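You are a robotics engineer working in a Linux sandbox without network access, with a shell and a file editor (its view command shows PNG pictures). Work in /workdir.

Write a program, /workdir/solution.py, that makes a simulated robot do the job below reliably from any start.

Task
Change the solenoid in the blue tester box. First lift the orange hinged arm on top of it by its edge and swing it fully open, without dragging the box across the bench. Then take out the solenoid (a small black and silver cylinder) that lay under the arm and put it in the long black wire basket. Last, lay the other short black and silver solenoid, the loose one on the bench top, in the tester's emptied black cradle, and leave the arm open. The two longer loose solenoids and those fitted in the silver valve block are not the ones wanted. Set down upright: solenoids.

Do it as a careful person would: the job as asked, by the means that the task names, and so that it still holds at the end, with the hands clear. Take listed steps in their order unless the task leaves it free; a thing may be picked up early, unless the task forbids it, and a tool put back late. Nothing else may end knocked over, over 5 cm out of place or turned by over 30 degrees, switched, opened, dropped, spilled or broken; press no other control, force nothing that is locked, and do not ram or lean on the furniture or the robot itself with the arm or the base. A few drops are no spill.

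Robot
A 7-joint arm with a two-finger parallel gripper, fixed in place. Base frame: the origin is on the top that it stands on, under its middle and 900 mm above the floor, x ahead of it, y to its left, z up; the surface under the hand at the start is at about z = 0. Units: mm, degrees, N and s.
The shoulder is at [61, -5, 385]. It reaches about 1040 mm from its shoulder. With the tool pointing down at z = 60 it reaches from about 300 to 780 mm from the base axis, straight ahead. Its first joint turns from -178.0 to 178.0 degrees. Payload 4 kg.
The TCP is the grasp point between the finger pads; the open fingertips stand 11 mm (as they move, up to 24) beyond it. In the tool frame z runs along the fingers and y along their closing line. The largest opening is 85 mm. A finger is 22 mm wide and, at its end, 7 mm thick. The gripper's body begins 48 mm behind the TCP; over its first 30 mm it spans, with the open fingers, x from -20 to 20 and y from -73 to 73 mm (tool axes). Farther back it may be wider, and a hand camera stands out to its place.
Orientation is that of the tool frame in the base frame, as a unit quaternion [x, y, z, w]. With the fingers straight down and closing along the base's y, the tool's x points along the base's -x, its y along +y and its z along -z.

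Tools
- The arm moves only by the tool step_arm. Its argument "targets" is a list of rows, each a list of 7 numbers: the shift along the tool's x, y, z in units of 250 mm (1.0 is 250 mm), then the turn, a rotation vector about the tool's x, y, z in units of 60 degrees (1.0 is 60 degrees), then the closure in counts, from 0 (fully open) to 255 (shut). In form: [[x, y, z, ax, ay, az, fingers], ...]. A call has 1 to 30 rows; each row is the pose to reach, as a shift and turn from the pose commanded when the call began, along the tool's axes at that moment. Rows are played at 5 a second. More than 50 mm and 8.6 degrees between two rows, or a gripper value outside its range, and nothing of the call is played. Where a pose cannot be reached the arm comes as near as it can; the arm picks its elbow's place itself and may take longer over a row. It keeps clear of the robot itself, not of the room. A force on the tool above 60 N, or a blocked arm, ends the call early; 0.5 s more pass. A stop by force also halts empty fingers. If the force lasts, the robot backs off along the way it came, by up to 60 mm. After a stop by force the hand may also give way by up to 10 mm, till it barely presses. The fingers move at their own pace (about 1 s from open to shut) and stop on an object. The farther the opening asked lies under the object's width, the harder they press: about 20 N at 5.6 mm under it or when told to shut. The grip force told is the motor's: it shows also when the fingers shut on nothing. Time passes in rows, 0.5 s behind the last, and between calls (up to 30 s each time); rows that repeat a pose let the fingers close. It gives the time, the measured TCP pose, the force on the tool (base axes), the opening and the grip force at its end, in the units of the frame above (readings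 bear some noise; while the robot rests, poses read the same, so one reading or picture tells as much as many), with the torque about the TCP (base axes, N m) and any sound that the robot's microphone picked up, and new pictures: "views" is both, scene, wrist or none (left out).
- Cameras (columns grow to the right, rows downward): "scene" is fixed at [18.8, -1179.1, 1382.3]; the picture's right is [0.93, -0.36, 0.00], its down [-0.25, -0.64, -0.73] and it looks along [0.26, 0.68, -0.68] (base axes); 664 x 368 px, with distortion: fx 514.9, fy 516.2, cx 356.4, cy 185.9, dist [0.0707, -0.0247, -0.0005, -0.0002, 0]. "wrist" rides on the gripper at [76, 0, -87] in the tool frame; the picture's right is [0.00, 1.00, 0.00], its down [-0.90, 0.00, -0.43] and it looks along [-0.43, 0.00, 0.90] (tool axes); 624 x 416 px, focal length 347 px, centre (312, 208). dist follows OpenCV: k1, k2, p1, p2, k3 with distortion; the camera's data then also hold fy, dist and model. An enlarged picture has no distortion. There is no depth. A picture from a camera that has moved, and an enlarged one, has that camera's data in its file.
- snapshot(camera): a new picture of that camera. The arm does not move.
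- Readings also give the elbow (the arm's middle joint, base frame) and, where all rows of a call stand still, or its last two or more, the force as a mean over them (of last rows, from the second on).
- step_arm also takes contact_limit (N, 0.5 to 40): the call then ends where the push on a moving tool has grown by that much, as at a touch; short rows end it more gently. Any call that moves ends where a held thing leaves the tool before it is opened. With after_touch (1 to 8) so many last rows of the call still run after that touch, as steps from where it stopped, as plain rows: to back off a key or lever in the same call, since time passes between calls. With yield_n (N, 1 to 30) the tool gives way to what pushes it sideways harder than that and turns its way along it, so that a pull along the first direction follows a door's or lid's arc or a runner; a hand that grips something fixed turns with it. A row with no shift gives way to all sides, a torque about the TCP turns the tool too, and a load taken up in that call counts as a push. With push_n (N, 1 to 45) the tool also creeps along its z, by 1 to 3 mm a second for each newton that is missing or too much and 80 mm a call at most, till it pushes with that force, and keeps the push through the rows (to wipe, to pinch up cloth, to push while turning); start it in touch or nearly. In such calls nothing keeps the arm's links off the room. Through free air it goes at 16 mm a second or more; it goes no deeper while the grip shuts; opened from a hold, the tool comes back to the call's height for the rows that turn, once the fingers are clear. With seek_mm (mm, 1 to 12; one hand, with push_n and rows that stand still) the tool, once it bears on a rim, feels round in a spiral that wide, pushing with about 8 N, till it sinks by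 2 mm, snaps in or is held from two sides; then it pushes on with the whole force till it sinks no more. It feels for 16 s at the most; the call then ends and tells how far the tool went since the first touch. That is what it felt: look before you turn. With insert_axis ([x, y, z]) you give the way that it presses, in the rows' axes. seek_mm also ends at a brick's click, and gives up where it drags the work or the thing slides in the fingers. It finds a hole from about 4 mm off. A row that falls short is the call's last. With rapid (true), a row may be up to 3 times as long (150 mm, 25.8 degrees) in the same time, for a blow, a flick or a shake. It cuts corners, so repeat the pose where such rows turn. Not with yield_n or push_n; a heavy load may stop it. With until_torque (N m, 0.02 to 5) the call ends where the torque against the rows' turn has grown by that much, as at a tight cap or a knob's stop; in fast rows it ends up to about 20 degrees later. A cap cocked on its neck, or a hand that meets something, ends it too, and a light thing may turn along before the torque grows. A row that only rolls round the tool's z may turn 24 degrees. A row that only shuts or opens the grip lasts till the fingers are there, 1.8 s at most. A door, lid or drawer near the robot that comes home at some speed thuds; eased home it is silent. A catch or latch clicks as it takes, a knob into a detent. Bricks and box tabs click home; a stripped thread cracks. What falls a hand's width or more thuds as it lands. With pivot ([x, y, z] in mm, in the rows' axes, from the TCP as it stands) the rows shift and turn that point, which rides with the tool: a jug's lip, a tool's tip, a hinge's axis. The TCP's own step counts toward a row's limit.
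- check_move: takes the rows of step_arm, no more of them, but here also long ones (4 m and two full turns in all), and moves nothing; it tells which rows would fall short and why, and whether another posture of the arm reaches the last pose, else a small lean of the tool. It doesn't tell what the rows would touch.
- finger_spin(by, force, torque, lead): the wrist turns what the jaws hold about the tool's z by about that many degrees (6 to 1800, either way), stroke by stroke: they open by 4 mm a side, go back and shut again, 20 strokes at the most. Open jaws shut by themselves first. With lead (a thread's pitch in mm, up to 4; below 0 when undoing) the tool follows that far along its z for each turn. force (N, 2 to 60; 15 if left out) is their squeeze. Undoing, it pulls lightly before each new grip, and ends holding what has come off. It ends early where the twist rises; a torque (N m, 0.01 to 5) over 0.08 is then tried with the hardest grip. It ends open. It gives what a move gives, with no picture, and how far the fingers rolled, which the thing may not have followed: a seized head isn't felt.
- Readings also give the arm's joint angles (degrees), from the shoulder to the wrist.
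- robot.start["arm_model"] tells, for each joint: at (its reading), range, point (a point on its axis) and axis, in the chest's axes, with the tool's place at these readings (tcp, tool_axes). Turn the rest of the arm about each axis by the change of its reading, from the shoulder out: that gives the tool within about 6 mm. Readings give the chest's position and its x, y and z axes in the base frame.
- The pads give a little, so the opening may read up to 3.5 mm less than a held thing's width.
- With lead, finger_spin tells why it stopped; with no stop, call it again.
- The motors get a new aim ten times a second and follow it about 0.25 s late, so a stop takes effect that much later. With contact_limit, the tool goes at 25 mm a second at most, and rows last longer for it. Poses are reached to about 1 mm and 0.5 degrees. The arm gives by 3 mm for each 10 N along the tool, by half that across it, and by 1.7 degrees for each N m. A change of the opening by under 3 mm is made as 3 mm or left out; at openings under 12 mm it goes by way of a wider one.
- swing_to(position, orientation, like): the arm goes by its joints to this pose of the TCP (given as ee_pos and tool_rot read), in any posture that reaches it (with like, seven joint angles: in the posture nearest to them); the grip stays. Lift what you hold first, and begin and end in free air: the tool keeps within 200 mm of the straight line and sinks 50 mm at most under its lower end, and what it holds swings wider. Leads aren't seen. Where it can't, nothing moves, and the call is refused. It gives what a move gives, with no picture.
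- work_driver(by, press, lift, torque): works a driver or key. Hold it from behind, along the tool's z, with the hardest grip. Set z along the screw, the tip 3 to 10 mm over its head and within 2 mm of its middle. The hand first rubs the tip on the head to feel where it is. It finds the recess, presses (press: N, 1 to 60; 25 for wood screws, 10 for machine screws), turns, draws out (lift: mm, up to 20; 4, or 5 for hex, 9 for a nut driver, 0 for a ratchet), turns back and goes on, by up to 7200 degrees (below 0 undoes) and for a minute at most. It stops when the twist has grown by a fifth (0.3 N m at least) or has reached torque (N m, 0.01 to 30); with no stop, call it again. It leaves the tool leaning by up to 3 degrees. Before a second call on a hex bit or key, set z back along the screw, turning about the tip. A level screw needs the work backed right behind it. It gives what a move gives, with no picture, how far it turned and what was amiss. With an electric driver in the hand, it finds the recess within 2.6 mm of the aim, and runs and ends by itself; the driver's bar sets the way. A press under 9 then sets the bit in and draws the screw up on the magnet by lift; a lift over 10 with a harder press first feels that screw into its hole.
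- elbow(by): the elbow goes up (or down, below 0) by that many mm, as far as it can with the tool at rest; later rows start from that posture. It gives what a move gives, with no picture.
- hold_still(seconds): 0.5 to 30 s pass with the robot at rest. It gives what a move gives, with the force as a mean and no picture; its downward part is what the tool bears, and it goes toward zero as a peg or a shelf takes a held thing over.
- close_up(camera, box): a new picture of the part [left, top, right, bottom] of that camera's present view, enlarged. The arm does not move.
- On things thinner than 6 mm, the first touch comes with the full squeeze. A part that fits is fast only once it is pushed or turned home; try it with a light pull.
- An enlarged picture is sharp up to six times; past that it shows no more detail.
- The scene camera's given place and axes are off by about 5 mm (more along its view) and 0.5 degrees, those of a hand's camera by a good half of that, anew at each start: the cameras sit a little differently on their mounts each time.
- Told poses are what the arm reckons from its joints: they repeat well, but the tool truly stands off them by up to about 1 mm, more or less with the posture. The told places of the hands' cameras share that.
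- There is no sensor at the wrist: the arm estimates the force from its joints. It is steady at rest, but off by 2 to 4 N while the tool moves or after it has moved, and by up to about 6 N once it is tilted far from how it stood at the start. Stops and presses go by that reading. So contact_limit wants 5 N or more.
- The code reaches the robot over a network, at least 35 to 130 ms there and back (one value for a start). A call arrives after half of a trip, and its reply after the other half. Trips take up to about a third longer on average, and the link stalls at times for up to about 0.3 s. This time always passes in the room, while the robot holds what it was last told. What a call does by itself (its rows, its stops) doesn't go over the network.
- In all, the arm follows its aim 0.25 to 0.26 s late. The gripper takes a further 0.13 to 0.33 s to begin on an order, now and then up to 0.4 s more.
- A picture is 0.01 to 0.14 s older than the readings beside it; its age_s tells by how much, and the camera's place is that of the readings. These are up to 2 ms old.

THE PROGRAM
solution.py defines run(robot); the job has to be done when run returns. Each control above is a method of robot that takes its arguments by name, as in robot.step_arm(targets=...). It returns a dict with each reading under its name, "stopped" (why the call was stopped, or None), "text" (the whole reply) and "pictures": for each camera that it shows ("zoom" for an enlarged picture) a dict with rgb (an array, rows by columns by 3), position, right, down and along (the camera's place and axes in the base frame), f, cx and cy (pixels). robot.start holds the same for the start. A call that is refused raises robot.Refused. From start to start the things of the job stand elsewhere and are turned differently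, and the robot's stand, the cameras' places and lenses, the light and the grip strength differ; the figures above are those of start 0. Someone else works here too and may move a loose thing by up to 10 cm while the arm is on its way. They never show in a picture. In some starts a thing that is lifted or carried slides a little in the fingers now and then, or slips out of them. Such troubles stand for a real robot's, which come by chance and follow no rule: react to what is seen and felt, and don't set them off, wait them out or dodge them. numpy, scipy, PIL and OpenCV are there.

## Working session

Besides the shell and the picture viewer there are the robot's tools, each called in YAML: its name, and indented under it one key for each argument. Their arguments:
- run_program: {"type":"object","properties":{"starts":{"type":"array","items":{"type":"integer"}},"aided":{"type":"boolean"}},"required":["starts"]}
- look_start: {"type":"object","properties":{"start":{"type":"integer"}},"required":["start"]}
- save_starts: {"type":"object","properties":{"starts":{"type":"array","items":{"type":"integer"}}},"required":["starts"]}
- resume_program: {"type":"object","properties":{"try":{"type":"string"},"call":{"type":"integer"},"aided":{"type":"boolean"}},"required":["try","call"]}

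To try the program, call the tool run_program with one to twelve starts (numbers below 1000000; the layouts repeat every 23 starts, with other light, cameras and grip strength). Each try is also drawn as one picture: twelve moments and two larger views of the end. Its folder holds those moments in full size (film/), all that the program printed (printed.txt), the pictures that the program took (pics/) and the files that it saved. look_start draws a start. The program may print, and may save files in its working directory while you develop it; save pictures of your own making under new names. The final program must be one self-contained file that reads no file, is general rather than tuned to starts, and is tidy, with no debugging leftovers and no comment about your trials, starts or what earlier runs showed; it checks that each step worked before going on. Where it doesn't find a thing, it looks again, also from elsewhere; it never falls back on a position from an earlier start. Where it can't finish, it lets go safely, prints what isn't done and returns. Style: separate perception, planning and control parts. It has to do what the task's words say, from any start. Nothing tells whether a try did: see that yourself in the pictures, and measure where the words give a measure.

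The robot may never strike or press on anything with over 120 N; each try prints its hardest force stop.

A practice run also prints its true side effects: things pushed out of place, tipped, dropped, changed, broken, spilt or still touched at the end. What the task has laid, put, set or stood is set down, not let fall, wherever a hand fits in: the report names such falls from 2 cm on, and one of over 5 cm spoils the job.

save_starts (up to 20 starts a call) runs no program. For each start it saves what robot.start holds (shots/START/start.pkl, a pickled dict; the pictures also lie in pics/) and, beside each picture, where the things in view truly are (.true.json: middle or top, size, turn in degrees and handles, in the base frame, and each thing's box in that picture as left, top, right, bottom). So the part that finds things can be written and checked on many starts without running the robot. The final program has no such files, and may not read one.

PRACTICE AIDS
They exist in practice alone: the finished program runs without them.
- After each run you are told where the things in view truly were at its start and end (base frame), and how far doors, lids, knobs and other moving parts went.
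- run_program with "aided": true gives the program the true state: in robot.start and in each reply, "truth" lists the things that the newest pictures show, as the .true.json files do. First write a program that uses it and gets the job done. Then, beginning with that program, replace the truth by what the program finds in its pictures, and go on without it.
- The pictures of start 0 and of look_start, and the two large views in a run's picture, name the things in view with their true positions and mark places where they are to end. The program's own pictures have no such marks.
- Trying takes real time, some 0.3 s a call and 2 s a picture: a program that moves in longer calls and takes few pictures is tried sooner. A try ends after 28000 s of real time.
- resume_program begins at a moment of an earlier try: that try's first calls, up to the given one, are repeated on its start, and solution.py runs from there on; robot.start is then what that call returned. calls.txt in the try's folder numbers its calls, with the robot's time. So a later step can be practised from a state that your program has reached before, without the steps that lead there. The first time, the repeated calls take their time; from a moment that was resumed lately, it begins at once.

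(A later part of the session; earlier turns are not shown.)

View /workdir/m.png

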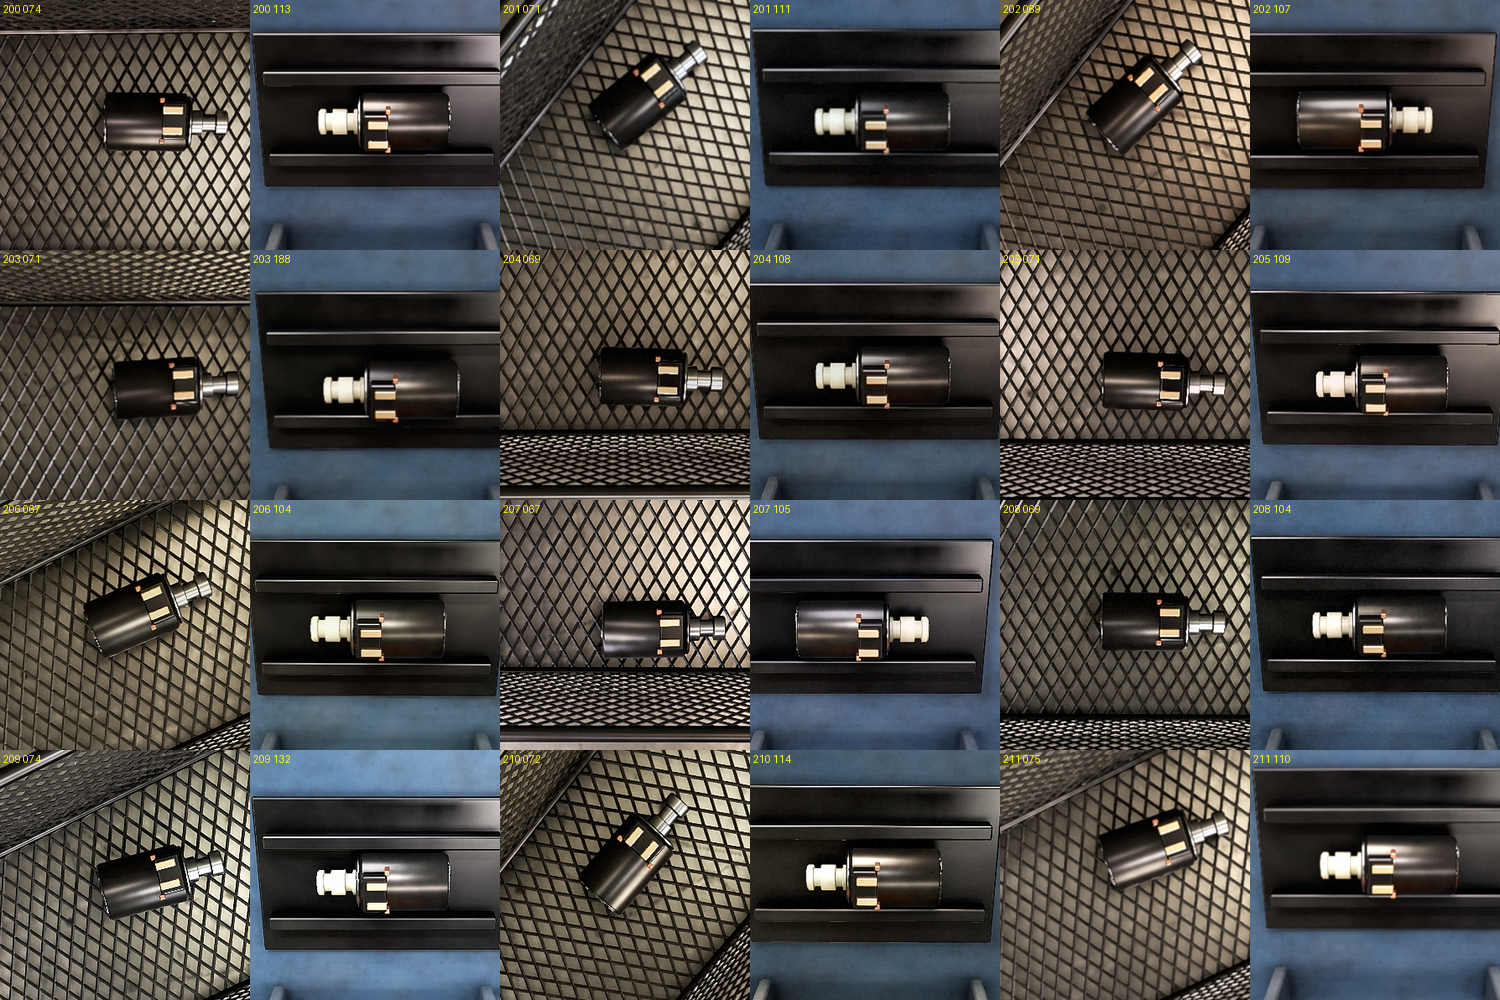

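View /workdir/runs/055_start203/film.png

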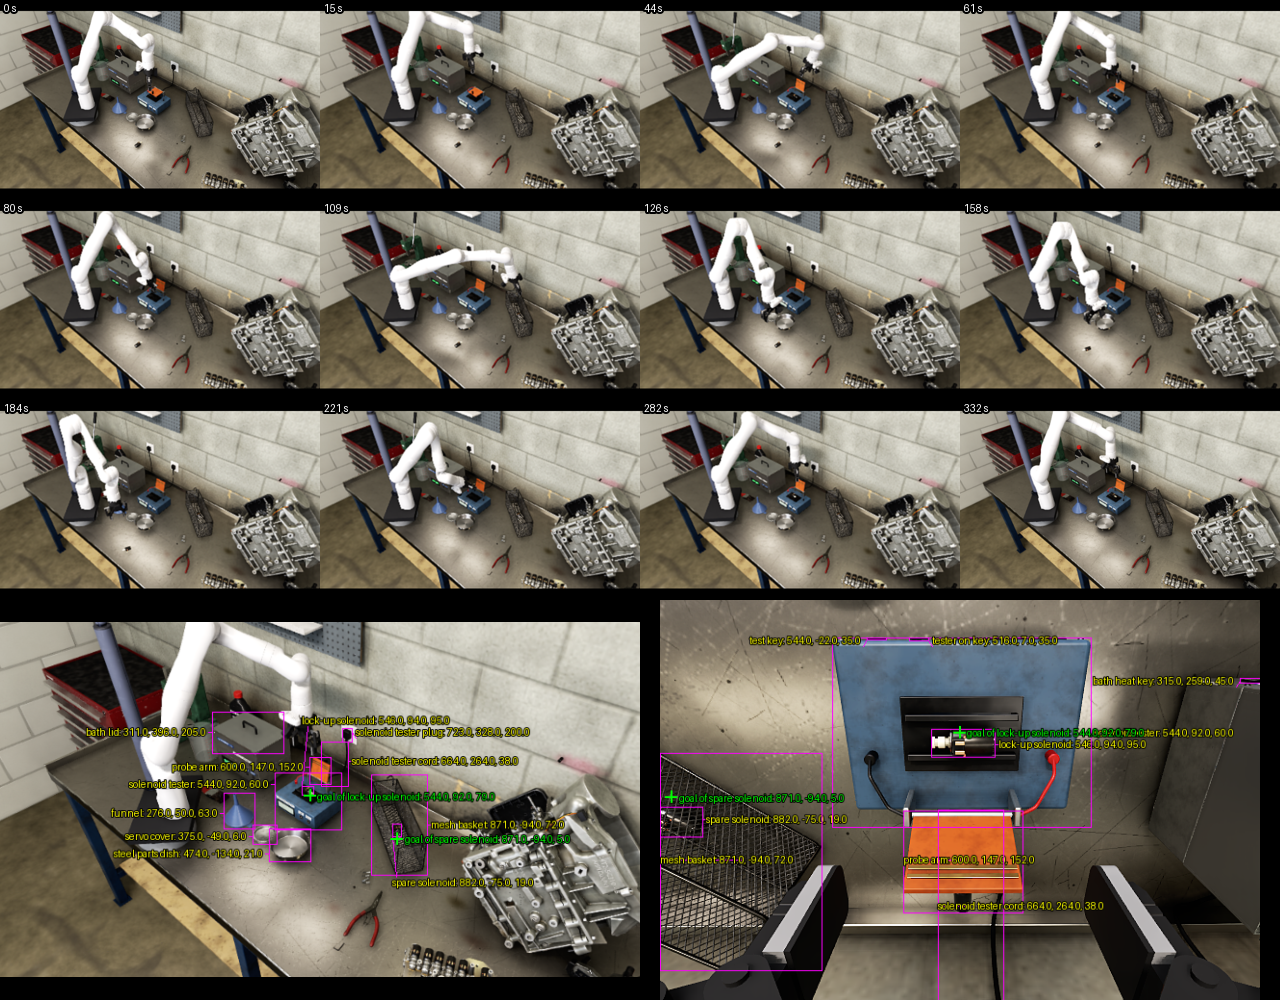

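```bash
cd /workdir/dev; cat p7_job.py
```

```text
# ======================================================================================
# The job
# ======================================================================================

class Finder:
    """Takes the cameras to where things can be seen, and keeps the workplace up to date."""

    def __init__(self, arm, place):
        self.arm, self.place = arm, place

    def wide_views(self):
        """The fixed camera's view, then both cameras' from a row of high poses."""
        yield self.arm.look("scene")
        for pose in self.place.survey_poses():
            self.arm.travel(pose)
            yield self.arm.look("wrist")
            yield self.arm.look("scene")

    # ---- the tester ----

    def measure_tester(self):
        plate_middle = Tester.arm_points([0, Tester.ARM_LENGTH / 2, Tester.ARM_HALF_THICKNESS], 0)
        for view in self.wide_views():
            rough = find_tester(view)
            if rough is None:
                continue
            self.arm.swing(self.place.overview(rough.to_world(plate_middle)))
            rough = find_tester(self.arm.look("wrist")) or rough
            point, pictures = rough.to_world(plate_middle), []
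            for pose in self.place.calibration_poses(point):
                self.arm.move([pose])
                pictures.append(self.arm.close_up("wrist", point, 70).picture)
            tester, error, misfit = calibrate_on_tester(pictures, rough)
            DEBUG('tester', tester.p[:2], tester.yaw, error, misfit)
            if misfit < 0.6:
                self.place.tester, self.arm.camera_error = tester, error
                return
        raise Failure("the tester was not found")

    def views_of_tester(self):
        for pose in (self.place.view_of(self.place.tester.p, self.arm.mount), self.place.overview(self.place.tester.p)):
            self.arm.travel(pose)
            yield self.arm.look("wrist")

    def opening_angle(self):
        """Of the orange arm, seen from above. The tester is followed if it has been shifted."""
        for view in self.views_of_tester():
            tester = refit_tester(view, self.place.tester, half_hidden=True) or self.place.tester
            angle, overlap = arm_angle(view, tester)
            DEBUG('arm', angle, overlap)
            if overlap > 0.55:
                self.place.tester = tester
                return angle
        raise Failure("the tester's orange arm is no longer to be seen")

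    def angle_from_beside(self):
        """Of the orange arm, with the hand close to its edge."""
        angle, overlap = arm_angle(self.arm.look("wrist"), self.place.tester)
        DEBUG('arm beside', angle, overlap)
        if overlap < 0.6:
            raise Setback("the orange arm is no longer where it was")
        return angle

    def follow_cradle(self):
        """Take up any shift of the open tester, seen from where the hand is or, if that hides it, from above."""
        for view in itertools.chain([self.arm.look("wrist")], self.views_of_tester()):
            tester = refit_tester(view, self.place.tester)
            if tester is not None:
                self.place.tester = tester
                return
        raise Failure("the tester's cradle is no longer to be seen")

    # ---- the basket ----

    def measure_basket(self):
        known, area = [self.place.basket] if self.place.basket else [], self.place.has_room_for_basket
        guesses = (guess for view in self.wide_views() for guess in guess_baskets(view, area, self.place.tester.p))
        for guess in itertools.chain(known, guesses):
            for _ in range(2):
                pose = self.place.view_of_basket(self.place.near_end_first(guess), self.arm.mount)
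                if pose is None:
                    break
                self.arm.travel(pose)
                view = self.arm.look("wrist")
                fits = (fit_basket(view, each) for each in [guess] + guess_baskets(view, area, guess.p))
                basket = next(filter(None, fits), None)
                if basket is None:
                    break
                if np.linalg.norm(basket.p - guess.p) < 50:
                    self.place.basket = self.place.near_end_first(basket)
                    return
                guess = basket
        raise Failure("the wire basket was not found")

    def basket_is_in_place(self):
        """From just above the basket: is it where it was measured? Takes up what error there is."""
        seen = refit_basket(self.arm.look("wrist"), self.place.basket, self.arm.tool.p)
        self.place.basket = seen or self.place.basket
        return seen is not None

    # ---- the solenoids ----

    def matcher_at(self, point, radius):
        return SolenoidMatcher(self.arm.close_up("wrist", point, radius), point)

    def search(self, camera, kind, point, radius):
        """A likely sighting within `radius` of a point, from where the camera stands; None if there is none."""
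        view = self.arm.close_up(camera, self.place.resting(point), radius + 38)
        places = self.place.resting(disc(point, radius, 3))
        seen = search_solenoid(view, kind, places, on_mesh=camera == "wrist" and np.any(self.place.in_basket(places)))
        DEBUG('fit', camera, kind.name[:3], radius, seen.pose.p, seen.pose.yaw, pitch_of(seen.pose), roll_of(seen.pose), seen.score)
        if seen.score < Sighting.LIKELY:
            return None
        if self.place.in_basket(seen.pose.p):
            return seen if kind is OLD else None
        return seen if stands_on_end(seen.pose) or not seen.is_the_other_kind() else None

    def best_places(self, camera, kind, points, radius):
        """Where close-ups round these points show something like this solenoid, best first."""
        found = []
        for seen in filter(None, (self.search(camera, kind, point, radius) for point in points)):
            found.append(seen.without_views())
            if seen.score > Sighting.SURE + 3:
                break
        return [seen.pose.p for seen in best_of(found, 2)]

    def likely_places(self, kind, hint):
        """Places worth a close look: first at and round the hint, if there is one, then all over the work area."""
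        if hint is not None:
            yield hint
            for pose, middle, radius in self.place.search_views(hint, self.arm.mount):
                self.arm.travel(pose)
                changes = small_changes(self.arm.look("scene"), self.arm.first_views["scene"], self.place.in_work_area, hint)
                yield from self.best_places("scene", kind, changes, 24)
                view = self.arm.look("wrist")
                tiles = [tile for tile in disc(middle, radius, 70) if shows_black(view, self.place.resting(disc(tile, 60, 3)))]
                yield from self.best_places("wrist", kind, tiles, 50)
        for view in self.wide_views():
            things = small_things(view, self.place.in_work_area)
            yield from self.best_places("wrist" if view.hand else "scene", kind, things, 24)

    def inspect(self, kind, point):
        """A sighting near a point, from above and, if it may be rolled and can be seen so, from both sides; or None."""
        above = self.place.view_of(point, self.arm.mount)
        if above is None or not self.place.arm.reaches(above):
            return None
        self.arm.travel(above)
        seen = self.search("wrist", kind, point, 35)
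        if seen is None or seen.plainly_upright or stands_on_end(seen.pose) or self.place.in_basket(seen.pose.p):
            return seen
        matchers = []
        for pose in self.place.side_views(seen.pose):
            self.arm.travel(pose)
            matchers.append(self.matcher_at(seen.pose.to_world(kind.middle), 50))
        if matchers:
            seen = seen.triangulated(matchers)
            DEBUG('sides', len(matchers), seen.pose.p, seen.pose.yaw, pitch_of(seen.pose), roll_of(seen.pose), seen.score)
        return seen if seen.score > Sighting.LIKELY else None

    def is_beyond_doubt(self, seen, hint):
        """The basket's mesh lowers every score, so less is asked there, and least just where it is expected."""
        if self.place.in_basket(seen.pose.p):
            return seen.score > Sighting.LIKELY + 2 or hint is not None and np.linalg.norm((seen.pose.p - hint)[:2]) < 15
        return seen.score > Sighting.SURE + 3

    def locate(self, kind, hint):
        """The first sighting that is beyond doubt or, when all has been searched, the best of the others.
        A weak one counts only near the hint, since other parts on the bench look much the same."""
        doubtful = []
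        for point in self.likely_places(kind, hint):
            if all(np.linalg.norm((point - seen.pose.p)[:2]) > 15 for seen in doubtful):
                seen = self.inspect(kind, point)
                if seen is not None:
                    if self.is_beyond_doubt(seen, hint):
                        return seen
                    doubtful.append(seen.without_views())
        credible = [seen for seen in doubtful if seen.score > Sighting.SURE - 2
                    or hint is not None and np.linalg.norm((seen.pose.p - hint)[:2]) < 250]
        if not credible:
            raise Failure(f"the {kind.name} was not found")
        return best_of(credible, 1)[0]

    def confirm(self, seen):
        """The sighting made more exact by a look from just above, if the solenoid is still there."""
        matcher = self.matcher_at(seen.pose.to_world(seen.kind.middle), 45)
        now = replace(seen, matchers=(matcher,)).refined(0.9).refined(0.4)
        DEBUG('confirm', now.pose.p, now.pose.yaw, pitch_of(now.pose), roll_of(now.pose), now.score)
        if now.score < Sighting.LIKELY - 4 or not is_near(now.pose, seen.pose, 8, 25):
            raise Setback(f"the {seen.kind.name} is no longer where it was")
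        now = replace(now, matchers=(*seen.matchers, matcher)).refined(0.6).refined(0.4)
        DEBUG('  joint', now.pose.p, now.pose.yaw, pitch_of(now.pose), roll_of(now.pose), now.score)
        return now.settled_on(self.place.resting(now.pose.to_world(seen.kind.middle))[2] - Solenoid.RADIUS)

    def in_hand(self, kind, grasp):
        """The solenoid's pose in the tool frame: the grasp's own unless the hand camera shows that it has slid."""
        expected = self.arm.tool * grasp.held
        seen = Sighting(kind, expected, 0.0, (self.matcher_at(expected.to_world(kind.middle), 40),))
        seen = seen.refined(0.9, (1, 2.5, 3, 3, 5, 8)).refined(0.4)
        DEBUG('in hand', expected.to_local(seen.pose.p), Rotation.from_matrix(expected.R.T @ seen.pose.R).as_rotvec(degrees=True), seen.score)
        if grasp.grip != Grip.by_block(kind):  # the block, which tells the roll, is in sight
            rolled = seen.roll_fitted()
            DEBUG('   rolled', angle_between(rolled.pose.R, expected.R), rolled.score)
            seen = rolled if rolled.score > seen.score + 3 else seen
        slid = seen.slid_from(expected)
        DEBUG('   slid', expected.to_local(slid.p))
        if seen.score < Sighting.SURE or is_near(slid, expected, 2.5, 9):
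            return grasp.held
        return self.arm.tool.inverse() * slid


class Job:
    ATTEMPTS, COLLISIONS, STROKES = 20, 3, 7
    RIM_OPENING = 30.0

    def __init__(self, robot):
        self.arm = Arm(robot)
        self.place = Workplace(self.arm.kinematics)
        self.finder = Finder(self.arm, self.place)
        self.last_seen = {OLD: None, NEW: None}
        self.taken, self.grasp, self.missed, self.fallen = None, None, [], False
        self.basket_in_doubt, self.surveys_left = True, 2
        self.stroked_at, self.basket_home, self.may_draw_basket, self.pushes_left = [], None, True, 3
        self.shortcomings = []
        self.steps = [("open the orange arm", self.open_tester),
                      ("put the old solenoid in the basket", self.remove_old),
                      ("lay the new solenoid in the cradle", self.fit_new),
                      ("check that the orange arm is still open", self.open_tester)]

    def run(self):
        try:
            while self.steps:
                self.persist(self.steps[0][1])
                self.steps.pop(0)
        except Failure as failure:
            print(f"Stopped, because {failure}.")
        finally:
            self.withdraw()
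        left = self.shortcomings + [name for name, _ in self.steps]
        print(f"Not done: {'; '.join(left)}." if left else
              "Done: the old solenoid is in the basket, the new one in the cradle, and the orange arm is open.")

    def persist(self, step):
        """Repeat a step, which looks and then acts, until its look finds the work done."""
        trouble = "a step had no effect"
        for _ in range(self.ATTEMPTS):
            try:
                self.put_back()
                if step():
                    return
            except (Setback, *FIT_ERRORS) as setback:
                trouble = str(setback)
                if self.arm.collisions >= self.COLLISIONS:
                    break
                print(f"Trying again: {trouble}.")
                DEBUG('SETBACK', trouble)
        raise Failure(trouble)

    # ---- the steps: each returns True once it sees that its work is done ----

    def open_tester(self):
        if self.place.tester is None:
            self.finder.measure_tester()
        angle = self.finder.opening_angle()
        if angle > Tester.ARM_OPEN - 8:
            return True
        angle = angle if angle > 10 else 0.0
        path = self.place.plan_opening(angle)
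        if path is None:
            raise Failure("the orange arm is out of reach")
        self.arm.set_opening(Fork.OPENING)
        self.arm.travel(path[0].moved(UP * 40))
        try:
            closer = self.finder.angle_from_beside()
            if closer > Tester.ARM_OPEN - 6:
                return True
            if abs(closer - angle) > 10:
                raise Setback("the orange arm is no longer at the angle it had")
            self.arm.move(path[:1], 20)
            if self.arm.feel(path[1:2]) > 4:
                self.arm.move(path[:1], 10)
                raise Blocked("the fingers did not get round the orange arm's edge")
            self.arm.move(path[2:], 5.5)
        finally:
            self.arm.rise(self.arm.tool.p[2] + 70)
            self.arm.set_opening(Hand.WIDEST)
        return False

    def remove_old(self):
        if self.basket_in_doubt:
            self.finder.measure_basket()
            self.basket_in_doubt = False
        try:
            seen = self.look_for(OLD)
        except Failure:
            if self.last_seen[OLD] is None or not self.place.in_basket(self.last_seen[OLD]):
                raise
            self.shortcomings.append("check the old solenoid (it went into the basket, but is not to be seen there)")
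            return True
        if seen.upright and self.place.in_cradle(OLD, seen.pose):
            grasp = self.place.plan_grasp_for_basket(OLD, seen.pose)
            if grasp is None:
                raise Failure("the basket is out of reach")
            self.pick(seen, grasp)
            self.set_in_basket(OLD)
            return False
        if not self.place.in_basket(seen.pose.p):
            self.bring_to_cradle(seen)
            return False
        if not seen.upright and self.right_in_basket(seen):
            return False
        if self.push_basket_back():
            return False
        if not seen.upright:
            self.shortcomings.append("turn the old solenoid upright (it lies in the basket where the hand cannot get at it)")
        elif self.fallen:
            print("The old solenoid fell into the basket; it now lies upright there.")
        return True

    def fit_new(self):
        seen = self.look_for(NEW)
        if not (seen.upright and self.place.in_cradle(NEW, seen.pose)):
            self.bring_to_cradle(seen)
        elif self.fallen:  # it has dropped or toppled into its place: set it down properly
            self.take(seen)
            self.put_back()
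        else:
            return True
        return False

    # ---- handling a solenoid ----

    def look_for(self, kind):
        self.arm.rise(TRAVEL_HEIGHT)
        self.arm.set_opening(Hand.WIDEST)
        hint = self.last_seen[kind]
        seen = self.finder.locate(kind, self.place.tester.p if hint is None and kind is OLD else hint)
        self.last_seen[kind] = seen.pose.p
        return seen

    @contextlib.contextmanager
    def carrying(self):
        """Note where the solenoid leaves the hand, and whether it is let go or slips."""
        self.fallen = False
        try:
            yield
        except Dropped:
            self.fallen = True
            raise
        finally:
            if self.arm.held_width is None:
                self.last_seen[self.taken] = (self.arm.tool * self.grasp.held).p

    def pick(self, seen, grasp):
        """Take hold and lift, after a last look from just above unless the basket's mesh is in the way of that."""
        self.grasp = grasp
        self.arm.set_opening(grasp.grip.opening)
        try:
            self.approach(self.place.above(grasp.tool))
            if not self.place.in_basket(seen.pose.p):
                self.grasp = grasp.following(seen.pose, self.finder.confirm(seen).pose)
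            self.arm.move([self.place.above(self.grasp.tool)], 20)
            if self.arm.feel([self.grasp.tool]) > 3:
                raise Blocked(f"the fingers met something beside the {seen.kind.name}")
            self.arm.grip(grasp.grip.width)
        except Setback:
            self.missed.append(self.grasp.tool)
            self.let_go()
            raise
        self.taken, self.missed = seen.kind, []
        with self.carrying():
            self.arm.move([self.place.above(self.grasp.tool)], 12)

    def approach(self, goal):
        """Apart from the tester and the basket, what stands on the bench is unknown, so there the hand feels its way down."""
        if not (self.place.over_tester(goal.p) or self.place.in_basket(goal.p)):
            self.arm.travel(self.arm.kinematics.raised(goal, TRAVEL_HEIGHT))
            if self.arm.feel([goal], 2 * Arm.TOUCH) > 4:
                raise Blocked("the hand met something on its way down")
        self.arm.travel(goal)

    def let_go(self):
        self.arm.set_opening(self.grasp.grip.opening)
        self.arm.move([self.place.above(self.arm.tool)], 15)

    def take(self, seen):
        grasp = self.place.plan_grasp_for_cradle(seen.kind, seen.pose, self.missed)
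        if grasp is None:
            raise Failure(f"the {seen.kind.name} lies where the hand cannot take it")
        self.pick(seen, grasp)

    def bring_to_cradle(self, seen):
        """Lay the solenoid in the cradle, as nearly upright as one hold allows."""
        kind = seen.kind
        self.take(seen)
        with self.carrying():
            self.arm.travel(self.laying_pose().moved(UP * 90))
            self.finder.follow_cradle()
            self.grasp = replace(self.grasp, held=self.finder.in_hand(kind, self.grasp))
            tool = self.laying_pose()
            self.arm.travel(self.place.above(tool))
            self.arm.move([tool.moved(UP * 22)], 20)
            short = self.arm.feel([tool.moved(-UP)])
            DEBUG('cradle short', short, roll_of(tool * self.grasp.held), self.arm.reading["force"])
            if short > (8 if abs(roll_of(tool * self.grasp.held)) < 50 else 15):
                self.arm.move([self.place.above(tool)], 15)
                raise Blocked(f"the {kind.name} met something above the cradle")
            self.arm.set_opening(self.grasp.grip.opening)
        self.fallen = abs(pitch_of(tool * self.grasp.held)) > 20
        self.let_go()

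    def laying_pose(self):
        tool = self.place.plan_laying(self.grasp.grip, self.grasp.held)[1]
        if tool is None:
            raise Setback("there is no way into the cradle with this hold")
        return tool

    def set_in_basket(self, kind):
        with self.carrying():
            for offset in (0, 2.5, -2.5):
                plan = self.go_over_basket(kind).moved(self.place.basket.R[:, 1] * offset)
                try:
                    self.arm.move(plan.path[:1], 15)
                    short = self.arm.feel(plan.path[1:])
                    DEBUG('basket short', short, plan.gap, self.arm.reading["force"])
                    if short < 3 or plan.gap + short < 15:
                        self.arm.set_opening(self.grasp.grip.opening)
                        return
                finally:
                    self.arm.move([self.arm.tool] + [pose for pose in plan.path[1::-1] if pose.p[2] > self.arm.tool.p[2]], 15)
        raise Blocked("the hand found no way down into the basket")

    def go_over_basket(self, kind):
        """Bring the held solenoid just above the rim; returns the way down, fitted to what is seen there."""
        for _ in range(3):
            grasp, planned_for = self.grasp, self.place.basket
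            self.arm.travel(grasp.set_down.path[0])
            if not self.finder.basket_is_in_place() and self.surveys_left:
                self.basket_in_doubt, self.surveys_left = True, self.surveys_left - 1
                raise Setback("the basket is no longer where it was")
            held, shift = self.finder.in_hand(kind, grasp), self.place.basket.p - planned_for.p
            if held is grasp.held and np.linalg.norm(shift) < 4:
                self.grasp = replace(grasp, set_down=grasp.set_down.moved(shift))
                return self.grasp.set_down
            plan = self.place.plan_set_down(kind, grasp.grip, held)
            if plan is None or abs(roll_of(plan.path[-1] * held)) > 9 or plan.gap > grasp.set_down.gap + 6:
                raise Setback(f"the {kind.name} cannot be set down upright with this hold")
            self.grasp = replace(grasp, held=held, set_down=plan)
        raise Setback("the basket or the hold looks different each time")

    # ---- righting a solenoid that has fallen into the basket ----

    def remedy(self, place, seen):
        """A stroke that rolls it upright or a grasp that takes it out again; None if neither fits into the basket.
        The stroke comes first, unless the last one had no effect."""
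        plans = []
        if len(self.stroked_at) < self.STROKES and not stands_on_end(seen.pose):
            plans.append(place.plan_stroke)
        if len(self.missed) < 2:
            plans.append(functools.partial(place.plan_grasp_for_cradle, missed=self.missed))
        if self.stroked_at and tilt_of(seen.pose) > self.stroked_at[-1] - 15:
            plans.reverse()
        return next(filter(None, (plan(seen.kind, seen.pose) for plan in plans)), None)

    def right_in_basket(self, seen):
        """Do one thing towards it, if need be drawing the basket closer for a while. False if nothing can be done."""
        if self.basket_home is None:
            self.basket_home = self.place.basket.p
        remedy = self.remedy(self.place, seen)
        if isinstance(remedy, Stroke):
            self.stroked_at.append(tilt_of(seen.pose))
            self.roll(remedy)
        elif remedy is not None:
            self.bring_to_cradle(seen)
        elif self.may_draw_basket:
            closer, self.may_draw_basket = self.place.drawn_closer(), False
            shift = closer.basket.p - self.place.basket.p
            if not (shift.any() and self.place.plan_rim_grasp(shift)
                    and self.remedy(closer, replace(seen, pose=seen.pose.moved(shift)))):
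                return False
            self.slide_basket(shift)
        else:
            return False
        return True

    def push_basket_back(self):
        """To where it stood before the hand went to work in it. False if there is nothing (more) to be done about that."""
        shift = np.zeros(3) if self.basket_home is None else self.basket_home - self.place.basket.p
        if np.linalg.norm(shift) > 20 and self.pushes_left:
            self.pushes_left -= 1
            self.slide_basket(shift)
            return True
        if np.linalg.norm(shift) > 45:
            self.shortcomings.append("push the basket back to its place")
        return False

    def roll(self, stroke):
        """The finger lets go slowly, so that the top-heavy can comes to rest under it. The light basket may slide."""
        self.arm.set_opening(stroke.opening)
        self.arm.travel(self.place.above(stroke.start))
        self.basket_in_doubt = True
        try:
            short = self.arm.feel([stroke.start.moved(2 * UP)])
            DEBUG('stroke short', short, self.arm.reading["force"], self.arm.opening)
            if short > 5:
                raise Blocked("the hand found no way down into the basket")
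            self.arm.move([stroke.start.moved(-stroke.PRESS * UP)], 2.5)
            DEBUG('pressed', self.arm.tool.p - stroke.start.p, self.arm.reading["force"])
            self.arm.move([stroke.end.moved(-stroke.PRESS * UP)], 2.5)
            DEBUG('pressed', self.arm.tool.p - stroke.end.p, self.arm.reading["force"])
            self.last_seen[OLD] = self.last_seen[OLD] + (stroke.end.p - stroke.start.p) / 2
            self.arm.move([self.arm.tool.moved(6 * UP)], 0.32)
        finally:
            self.arm.move([self.arm.tool.moved(40 * UP), self.place.above(self.arm.tool)], 15)

    def slide_basket(self, shift):
        tool = self.place.plan_rim_grasp(shift)
        if tool is None:
            raise Setback("the basket's rim is out of reach")
        self.arm.set_opening(self.RIM_OPENING)
        self.arm.travel(tool.moved(50 * UP))
        self.basket_in_doubt = True
        try:
            if self.arm.feel([tool]) > 4:
                raise Blocked("the fingers did not get round the basket's rim")
            self.arm.grip(2 * Basket.WIRE)
            short = self.arm.feel([tool.moved(shift)], 2 * Arm.TOUCH)
            DEBUG('slid', shift, short, self.arm.reading["force"])
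        finally:
            moved = (self.arm.tool.p - tool.p) * [1, 1, 0]
            self.place.basket, self.last_seen[OLD] = self.place.basket.moved(moved), self.last_seen[OLD] + moved
            self.arm.set_opening(self.RIM_OPENING)
            self.arm.rise(Basket.RIM + 50)

    # ---- leaving things safe ----

    def put_back(self):
        """Set a solenoid that is still held down where it was taken."""
        if self.arm.held_width is not None:
            with self.carrying():
                self.arm.travel(self.place.above(self.grasp.tool))
                self.arm.feel([self.grasp.tool])
                self.arm.set_opening(self.grasp.grip.opening)
            self.let_go()

    def withdraw(self):
        with contextlib.suppress(Setback):
            self.put_back()
        with contextlib.suppress(Setback):
            self.arm.rise(TRAVEL_HEIGHT + 50)


def run(robot):
    Job(robot).run()
```

```bash
cd /workdir; ls runs/055_start203/pics | grep png | tr '\n' ' '; cat dev/lg.py | head -40; cat dev/p6_control.py
```

```text
000_scene.png 000_wrist.png 001_scene.png 004_wrist.png 006_zoom.png 009_zoom.png 011_zoom.png 014_wrist.png 018_wrist.png 028_wrist.png 029_scene.png 034_wrist.png 039_zoom.png 043_zoom.png 053_wrist.png 054_zoom.png 056_wrist.png 057_zoom.png 071_zoom.png 073_scene.png 074_zoom.png 078_zoom.png 086_zoom.png 097_zoom.png 098_scene.png 099_zoom.png 100_zoom.png 103_zoom.png 106_zoom.png 109_zoom.png 116_zoom.png 127_wrist.png 128_zoom.png 138_zoom.png 141_zoom.png 145_zoom.png 148_zoom.png 158_zoom.png 163_zoom.png 167_zoom.png 171_zoom.png 177_wrist.png 178_zoom.png 188_zoom.png 189_wrist.png import pickle,sys,glob,warnings,time,json
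warnings.simplefilter('ignore')
DEBUG=lambda *a: None
exec(''.join(open('/workdir/dev/'+f).read() for f in ('p0_head.py','p1_view.py','p2_tester.py','p3_basket.py','p4_sol.py','p5_plan.py')))
np.set_printoptions(suppress=True,linewidth=200,precision=1)
class Log:
    def __init__(s,run):
        s.name=run; s.L=pickle.load(open(f'/workdir/runs/{run}/log.pkl','rb')); s.err=np.zeros(6); s.calls={}; s.msgs={}; T={}; last=0
        for l in s.L:
            if 'msg' in l:
                m=l['msg']; s.msgs.setdefault(last,[]).append(m)
                if m.startswith('tester ['):
                    p=m.replace('[',' ').replace(']',' ').split(); s.tester=Pose.flat(*map(float,p[1:4])); s.err=np.array(list(map(float,p[4:10])))
            else:
                T={**T,**{t['name']:t for t in l['o'].get('truth') or []}}; l['T']=T; s.calls[l['n']]=l; last=l['n']
    WB=True
    def balance(s,c):
        if not hasattr(s,'_b'):
            s._b={k:WhiteBalance(dict(rgb=cv2.imdecode(p['rgb'],1))) for k,p in s.calls[0]['pics'].items()}
            if 'scene' not in s._b: s._b={k:WhiteBalance(p) for k,p in pickle.load(open('/workdir/shots/%s/start.pkl'%s.name.split('start')[1],'rb'))['pictures'].items()}
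        return s._b[c]
    def tool(s,n): o=s.calls[n]['o']; return Pose(np.array(o['ee_pos']),Rotation.from_quat(o['tool_rot']).as_matrix())
    def view(s,n):
        l=s.calls[n]; p=dict(list(l['pics'].values())[0]); p['rgb']=cv2.imdecode(p['rgb'],1)
        if s.WB: p=s.balance(l['kw'].get('camera'))(p)
        if l['kw'].get('camera')!='wrist': return View(p)
        k=max(k for k in s.calls if k<=n and 'ee_pos' in s.calls[k]['o'])
        return View(p,s.err,[s.tool(k).to_world(corners(b)) for b in Hand.fingers(s.calls[k]['o']['grip_width'])])
    def find(s,prefix): return [(n,m) for n,ms in s.msgs.items() for m in ms if m.startswith(prefix)]
def draw(v,pose,kind,txt='',im=None):
    im=np.ascontiguousarray(v.rgb[:,:,::-1]) if im is None else im
    if pose is not None:
      A=np.linspace(0,2*np.pi,25)
      for x,r in ((kind.back,12),(kind.FRONT,12),(kind.tip,5.2)):
        cv2.polylines(im,[(v.project(pose.to_world(np.c_[A*0+x,r*np.cos(A),r*np.sin(A)]))*16).astype(np.int32)],False,(0,255,0),1,16,4)
      for s in (-1,1): cv2.polylines(im,[(v.project(pose.to_world([[-5,s*4.1-1.6,19.2],[2.7,s*4.1-1.6,19.2],[2.7,s*4.1+1.6,19.2],[-5,s*4.1+1.6,19.2]]))*16).astype(np.int32)],True,(255,0,0),1,16,4)
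    cv2.putText(im,txt,(4,22),0,.7,(0,255,255),2); return im
def mont(ims,cols,sc):
    ims=[cv2.resize(i,None,fx=sc,fy=sc,interpolation=cv2.INTER_AREA) for i in ims]
    h=max(i.shape[0] for i in ims); w=max(i.shape[1] for i in ims)
# ======================================================================================
# Control
# ======================================================================================

class Setback(Exception):
    """A step did not work, and may be tried again."""


class Dropped(Setback):
    """The held solenoid has left the fingers."""


class Blocked(Setback):
    """The hand met something on its way."""


class FellShort(Setback):
    """The arm did not get to a pose, with nothing in its way."""


class Failure(Exception):
    """The job cannot be finished."""


class Arm:
    """Moves the robot and takes its pictures."""
    ROWS_PER_CALL, TOUCH = 20, 7.0

    def __init__(self, robot):
        self.robot, self.reading = robot, robot.start
        self.kinematics = Kinematics(robot.start)
        self.first_tool = self.tool
        pictures = robot.start["pictures"]
        self.balance = {camera: WhiteBalance(pictures[camera]) for camera in ("scene", "wrist")}
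        self.first_views = {camera: View(balance(pictures[camera])) for camera, balance in self.balance.items()}
        self.mount = self.tool.inverse() * self.first_views["wrist"].camera
        self.camera_error = np.zeros(6)
        self.closure, self.held_width, self.collisions = 0, None, 0

    @property
    def tool(self):
        return Pose(np.array(self.reading["ee_pos"], float), Rotation.from_quat(self.reading["tool_rot"]).as_matrix())

    @property
    def opening(self):
        return self.reading["grip_width"]

    # ---- moves ----

    def play(self, poses, **options):
        """One call of rows, given as poses in the base frame. Returns why it stopped, if it did."""
        here = self.tool
        rows = [[*(here.to_local(pose.p) / 250).tolist(),
                 *(Rotation.from_matrix(here.R.T @ pose.R).as_rotvec(degrees=True) / 60).tolist(), self.closure]
                for pose in poses + poses[-1:]]
        try:
            self.reading = self.robot.step_arm(targets=rows, views="none", **options)
        except self.robot.Refused as refusal:
            raise FellShort(f"a move was refused ({refusal})") from refusal
        if self.reading["stopped"]: DEBUG('stop', self.reading["stopped"][:60], self.tool.p, self.reading["force"])
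        self.check_hold()
        return self.reading["stopped"]

    def check_hold(self):
        if self.held_width is not None and ("left the tool" in (self.reading["stopped"] or "")
                                            or self.opening < self.held_width - 5):
            self.held_width = None
            raise Dropped("the solenoid slipped out of the fingers")

    def is_at(self, pose, mm, degrees):
        return is_near(self.tool, pose, mm, degrees)

    def move(self, waypoints, mm=35.0):
        """Through the waypoints to the last of them, `mm` a row; gently while something is held."""
        start = self.tool
        poses = in_steps(start, waypoints, *((mm, 7.5) if self.held_width is None else (min(mm, 16.0), 5.0)))
        for first in range(0, len(poses), self.ROWS_PER_CALL):
            part = poses[first:first + self.ROWS_PER_CALL]
            stopped = self.play(part)
            if not stopped and not self.is_at(part[-1], 6, 3) and self.is_at(part[-1], 30, 10):
                DEBUG('lag', self.tool.p, part[-1].p, self.reading["joint angles"], self.reading["force"])
                stopped = self.play(in_steps(self.tool, part[-1:], 10, 3))
            if stopped:
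                self.back_off([start, *poses])
                raise Blocked("the hand met something")
            if not self.is_at(part[-1], 9, 4):
                DEBUG('short', self.tool.p, part[-1].p, self.reading["joint angles"], self.reading["force"])
                raise FellShort("the arm could not get there")

    def back_off(self, way):
        """After a collision: two rows back along the way that led to it."""
        self.collisions += 1
        reached = np.argmin([np.linalg.norm(pose.p - self.tool.p) + 3 * angle_between(pose.R, self.tool.R) for pose in way])
        self.play(in_steps(self.tool, way[max(reached - 2, 0):max(reached, 1)][::-1], 15, 5)[:self.ROWS_PER_CALL])

    def feel(self, waypoints, limit=TOUCH):
        """Slowly through the waypoints, stopping at a touch. Returns the way left to the last of them."""
        poses = in_steps(self.tool, waypoints, 5.0, 3.0)
        for first in range(0, len(poses), self.ROWS_PER_CALL):
            if self.play(poses[first:first + self.ROWS_PER_CALL], contact_limit=limit):
                break
        return float(np.linalg.norm(self.tool.p - waypoints[-1].p))

    def settle(self, goal):
        """Take out what a long move has left of its error."""
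        if not self.is_at(goal, 1.0, 0.5):
            self.move([goal])

    def swing_directly(self, goal):
        joints = self.kinematics.joints(goal)
        if joints is None:
            raise FellShort("a pose is out of reach")
        try:
            self.reading = self.robot.swing_to(position=goal.p.tolist(), like=joints.tolist(),
                                               orientation=Rotation.from_matrix(goal.R).as_quat().tolist())
        except self.robot.Refused as refusal:
            raise FellShort(f"a swing was refused ({refusal})") from refusal
        self.check_hold()
        if self.reading["stopped"]:
            self.collisions += 1
            raise Blocked("the hand met something")

    def swing(self, goal):
        """By the joints into the planning posture, in free air; by way of a high pose if no way leads there at once."""
        bearing = self.kinematics.bearing(self.tool.p)
        for by_way_of in ([], *([self.kinematics.home(bearing + aside)] for aside in (0, 30, -30))):
            with contextlib.suppress(FellShort):
                for pose in (*by_way_of, goal):
                    self.swing_directly(pose)
                return
            DEBUG('swing refused')
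        raise FellShort("the arm found no way into its working posture")

    def unwind(self):
        """Back into the planning posture; high and close to the base, where the hand has room to swing out."""
        self.rise(TRAVEL_HEIGHT)
        home = self.kinematics.home(self.kinematics.bearing(self.tool.p))
        with contextlib.suppress(FellShort):
            self.move([Pose(home.p, self.tool.R)])
        self.swing(home)

    def travel(self, goal):
        """To a pose, by way of the travel height unless it is close by."""
        if self.is_at(goal, 1.0, 0.5):
            return
        if self.is_at(goal.at_height(self.tool.p[2]), 25, 20):
            self.move([goal])
        else:
            if self.reading["joint angles"][5] < 0:
                self.unwind()
            try:
                self.move(self.kinematics.route(self.tool, goal))
            except FellShort:
                self.unwind()
                self.move(self.kinematics.route(self.tool, goal))
        self.settle(goal)

    def rise(self, z, mm=25.0):
        self.move([self.kinematics.raised(self.tool, z)], mm)

    # ---- fingers ----

    def set_opening(self, opening):
        self.held_width, self.closure = None, Hand.counts(opening)
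        for _ in range(3):
            if abs(self.opening - opening) > 2.5:
                self.play([self.tool] * 3)

    def grip(self, width):
        """Close on something of this width, and check that it is there."""
        self.closure = Hand.counts(width - 10)
        self.play([self.tool] * 7)
        DEBUG('grip', self.opening, self.reading["grasp_force"])
        if not width - 4 < self.opening < width + 2.5:
            raise Setback(f"the fingers closed to {self.opening:.0f} mm instead of {width:.0f}")
        self.held_width = self.opening

    # ---- pictures ----

    def as_view(self, camera, picture):
        picture = self.balance[camera](picture)
        if camera == "scene":
            return View(picture)
        return View(picture, self.camera_error, [self.tool.to_world(corners(box)) for box in Hand.fingers(self.opening)])

    def look(self, camera):
        return self.as_view(camera, self.robot.snapshot(camera=camera)["pictures"][camera])

    def close_up(self, camera, point, radius):
        """An enlarged view that shows `radius` mm round a point."""
        view = self.first_views[camera]
        if camera == "wrist":
            point = self.first_tool.to_world(self.tool.to_local(point))
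        half = np.clip(radius * view.pixels_per_mm(point) / view.size[1], 1 / 12, 1 / 2) * view.size
        middle = np.clip(view.project(point), half, view.size - half)
        box = np.round([*(middle - half), *(middle + half)]).astype(int).tolist()
        return self.as_view(camera, self.robot.close_up(camera=camera, box=box)["pictures"]["zoom"])
```

```bash
cd /workdir; python - <<'E'
import cv2,numpy as np
fs='116_zoom 127_wrist 128_zoom 138_zoom 141_zoom 145_zoom 148_zoom 158_zoom 163_zoom 167_zoom 171_zoom 177_wrist 178_zoom 188_zoom 189_wrist 109_zoom'.split()
ims=[]
for f in fs:
    im=cv2.resize(cv2.imread(f'runs/055_start203/pics/{f}.png'),(390,260),interpolation=cv2.INTER_AREA)
    cv2.putText(im,f,(4,18),0,.6,(0,255,255),2); ims.append(im)
cv2.imwrite('m.png',np.vstack([np.hstack(ims[i:i+4]) for i in range(0,16,4)]))
E
```

```text
(no output)
```

View /workdir/m.png

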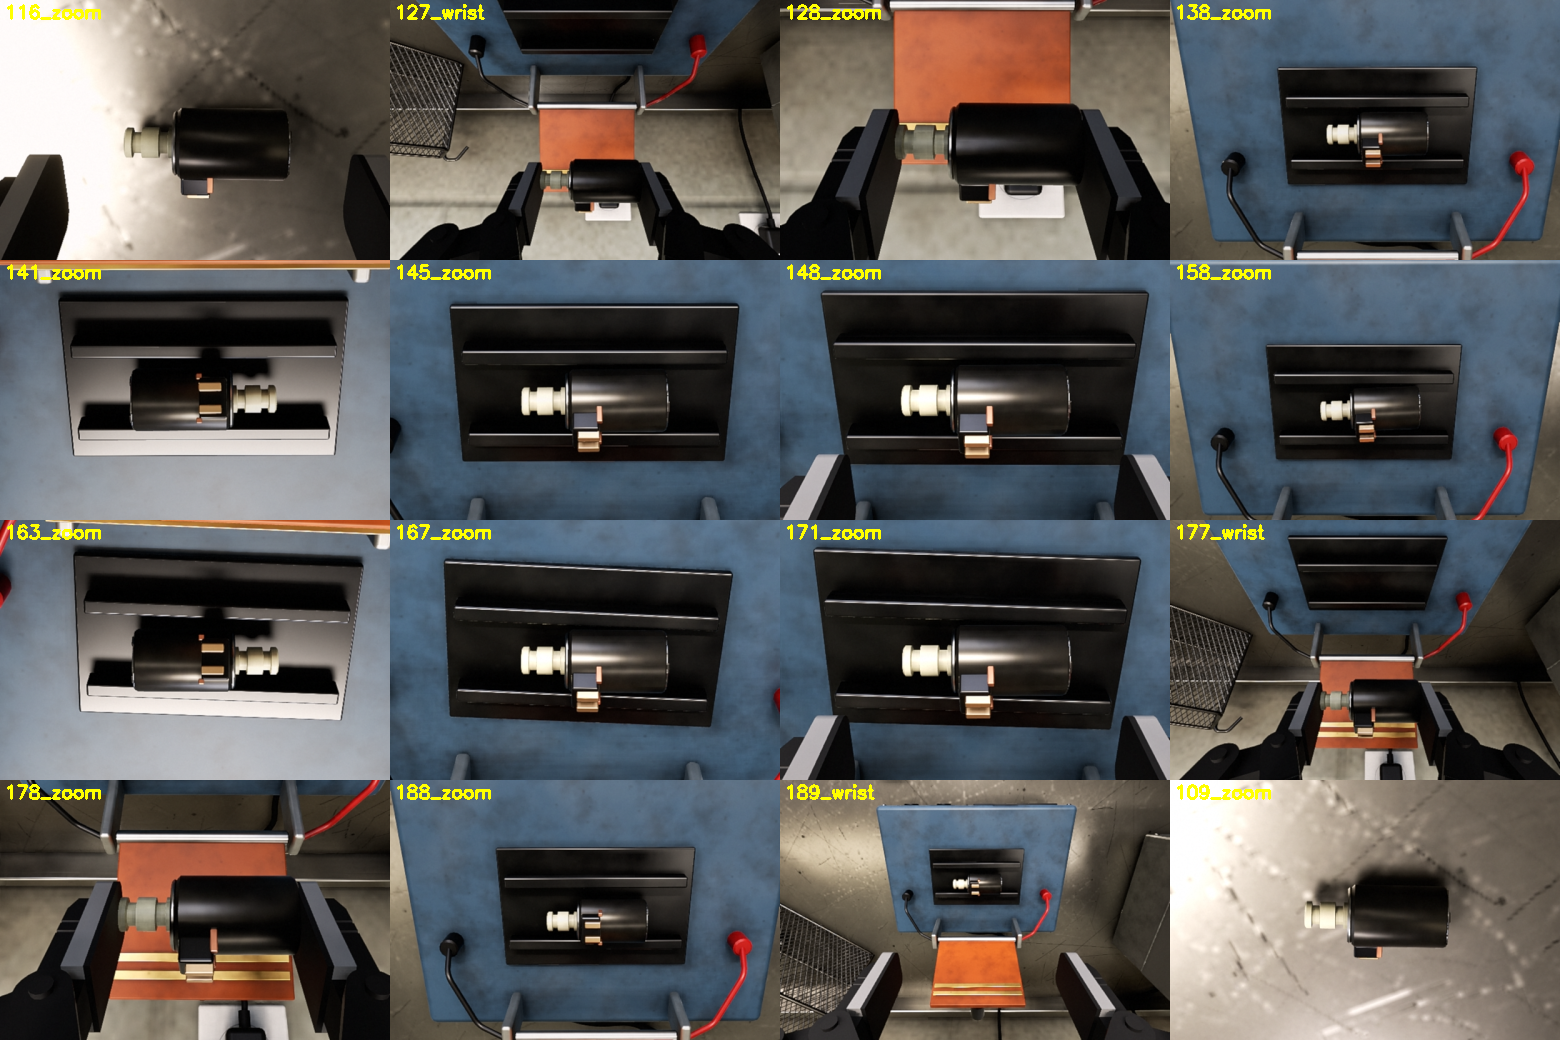

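```bash
cd /workdir; cmp solution.py runs/055_start211/solution.py && echo "identical to the tried file"; python -m py_compile solution.py && echo compiles; grep -nE "DEBUG|open\(|pickle|imwrite|imread|np\.load|np\.save|truth|time\.sleep|\btrial|\bstart [0-9]|earlier run" solution.py; grep -nE "^(import|from) " solution.py; grep -nA1 "^# ====" solution.py | grep -v "====" | grep "#"; sed -n 1,22p solution.py; for s in $(seq 200 211); do echo "$s: $(tr '\n' '|' < runs/055_start$s/printed.txt | cut -c1-170)"; done
```

```text
identical to the tried file
compiles
6:import contextlib
7:import copy
8:import functools
9:import itertools
10:from dataclasses import dataclass, replace
12:import cv2
13:import numpy as np
14:from scipy.optimize import least_squares
15:from scipy.spatial.transform import Rotation
18-# Geometry and part shapes
233-# Perception
951-# Planning
1607-# Control
1801-# The job
"""Change the solenoid in the blue tester box.

The file has five parts: geometry and part shapes, perception, planning, control, and the job.
Units are mm, degrees and N, in the robot's base frame unless a name says otherwise.
"""
import contextlib
import copy
import functools
import itertools
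from dataclasses import dataclass, replace

import cv2
import numpy as np
from scipy.optimize import least_squares
from scipy.spatial.transform import Rotation

# ======================================================================================
# Geometry and part shapes
# ======================================================================================

X, Y, UP = np.eye(3)

200: Done: the old solenoid is in the basket, the new one in the cradle, and the orange arm is open.|
201: Done: the old solenoid is in the basket, the new one in the cradle, and the orange arm is open.|
202: Done: the old solenoid is in the basket, the new one in the cradle, and the orange arm is open.|
203: Trying again: the solenoid slipped out of the fingers.|Trying again: the solenoid slipped out of the fingers.|Done: the old solenoid is in the basket, the new one in the 
204: Done: the old solenoid is in the basket, the new one in the cradle, and the orange arm is open.|
205: Done: the old solenoid is in the basket, the new one in the cradle, and the orange arm is open.|
206: Done: the old solenoid is in the basket, the new one in the cradle, and the orange arm is open.|
207: Done: the old solenoid is in the basket, the new one in the cradle, and the orange arm is open.|
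208: Done: the old solenoid is in the basket, the new one in the cradle, and the orange arm is open.|
209: Trying again: the new solenoid is no longer where it was.|Done: the old solenoid is in the basket, the new one in the cradle, and the orange arm is open.|
210: Done: the old solenoid is in the basket, the new one in the cradle, and the orange arm is open.|
211: Done: the old solenoid is in the basket, the new one in the cradle, and the orange arm is open.|
```

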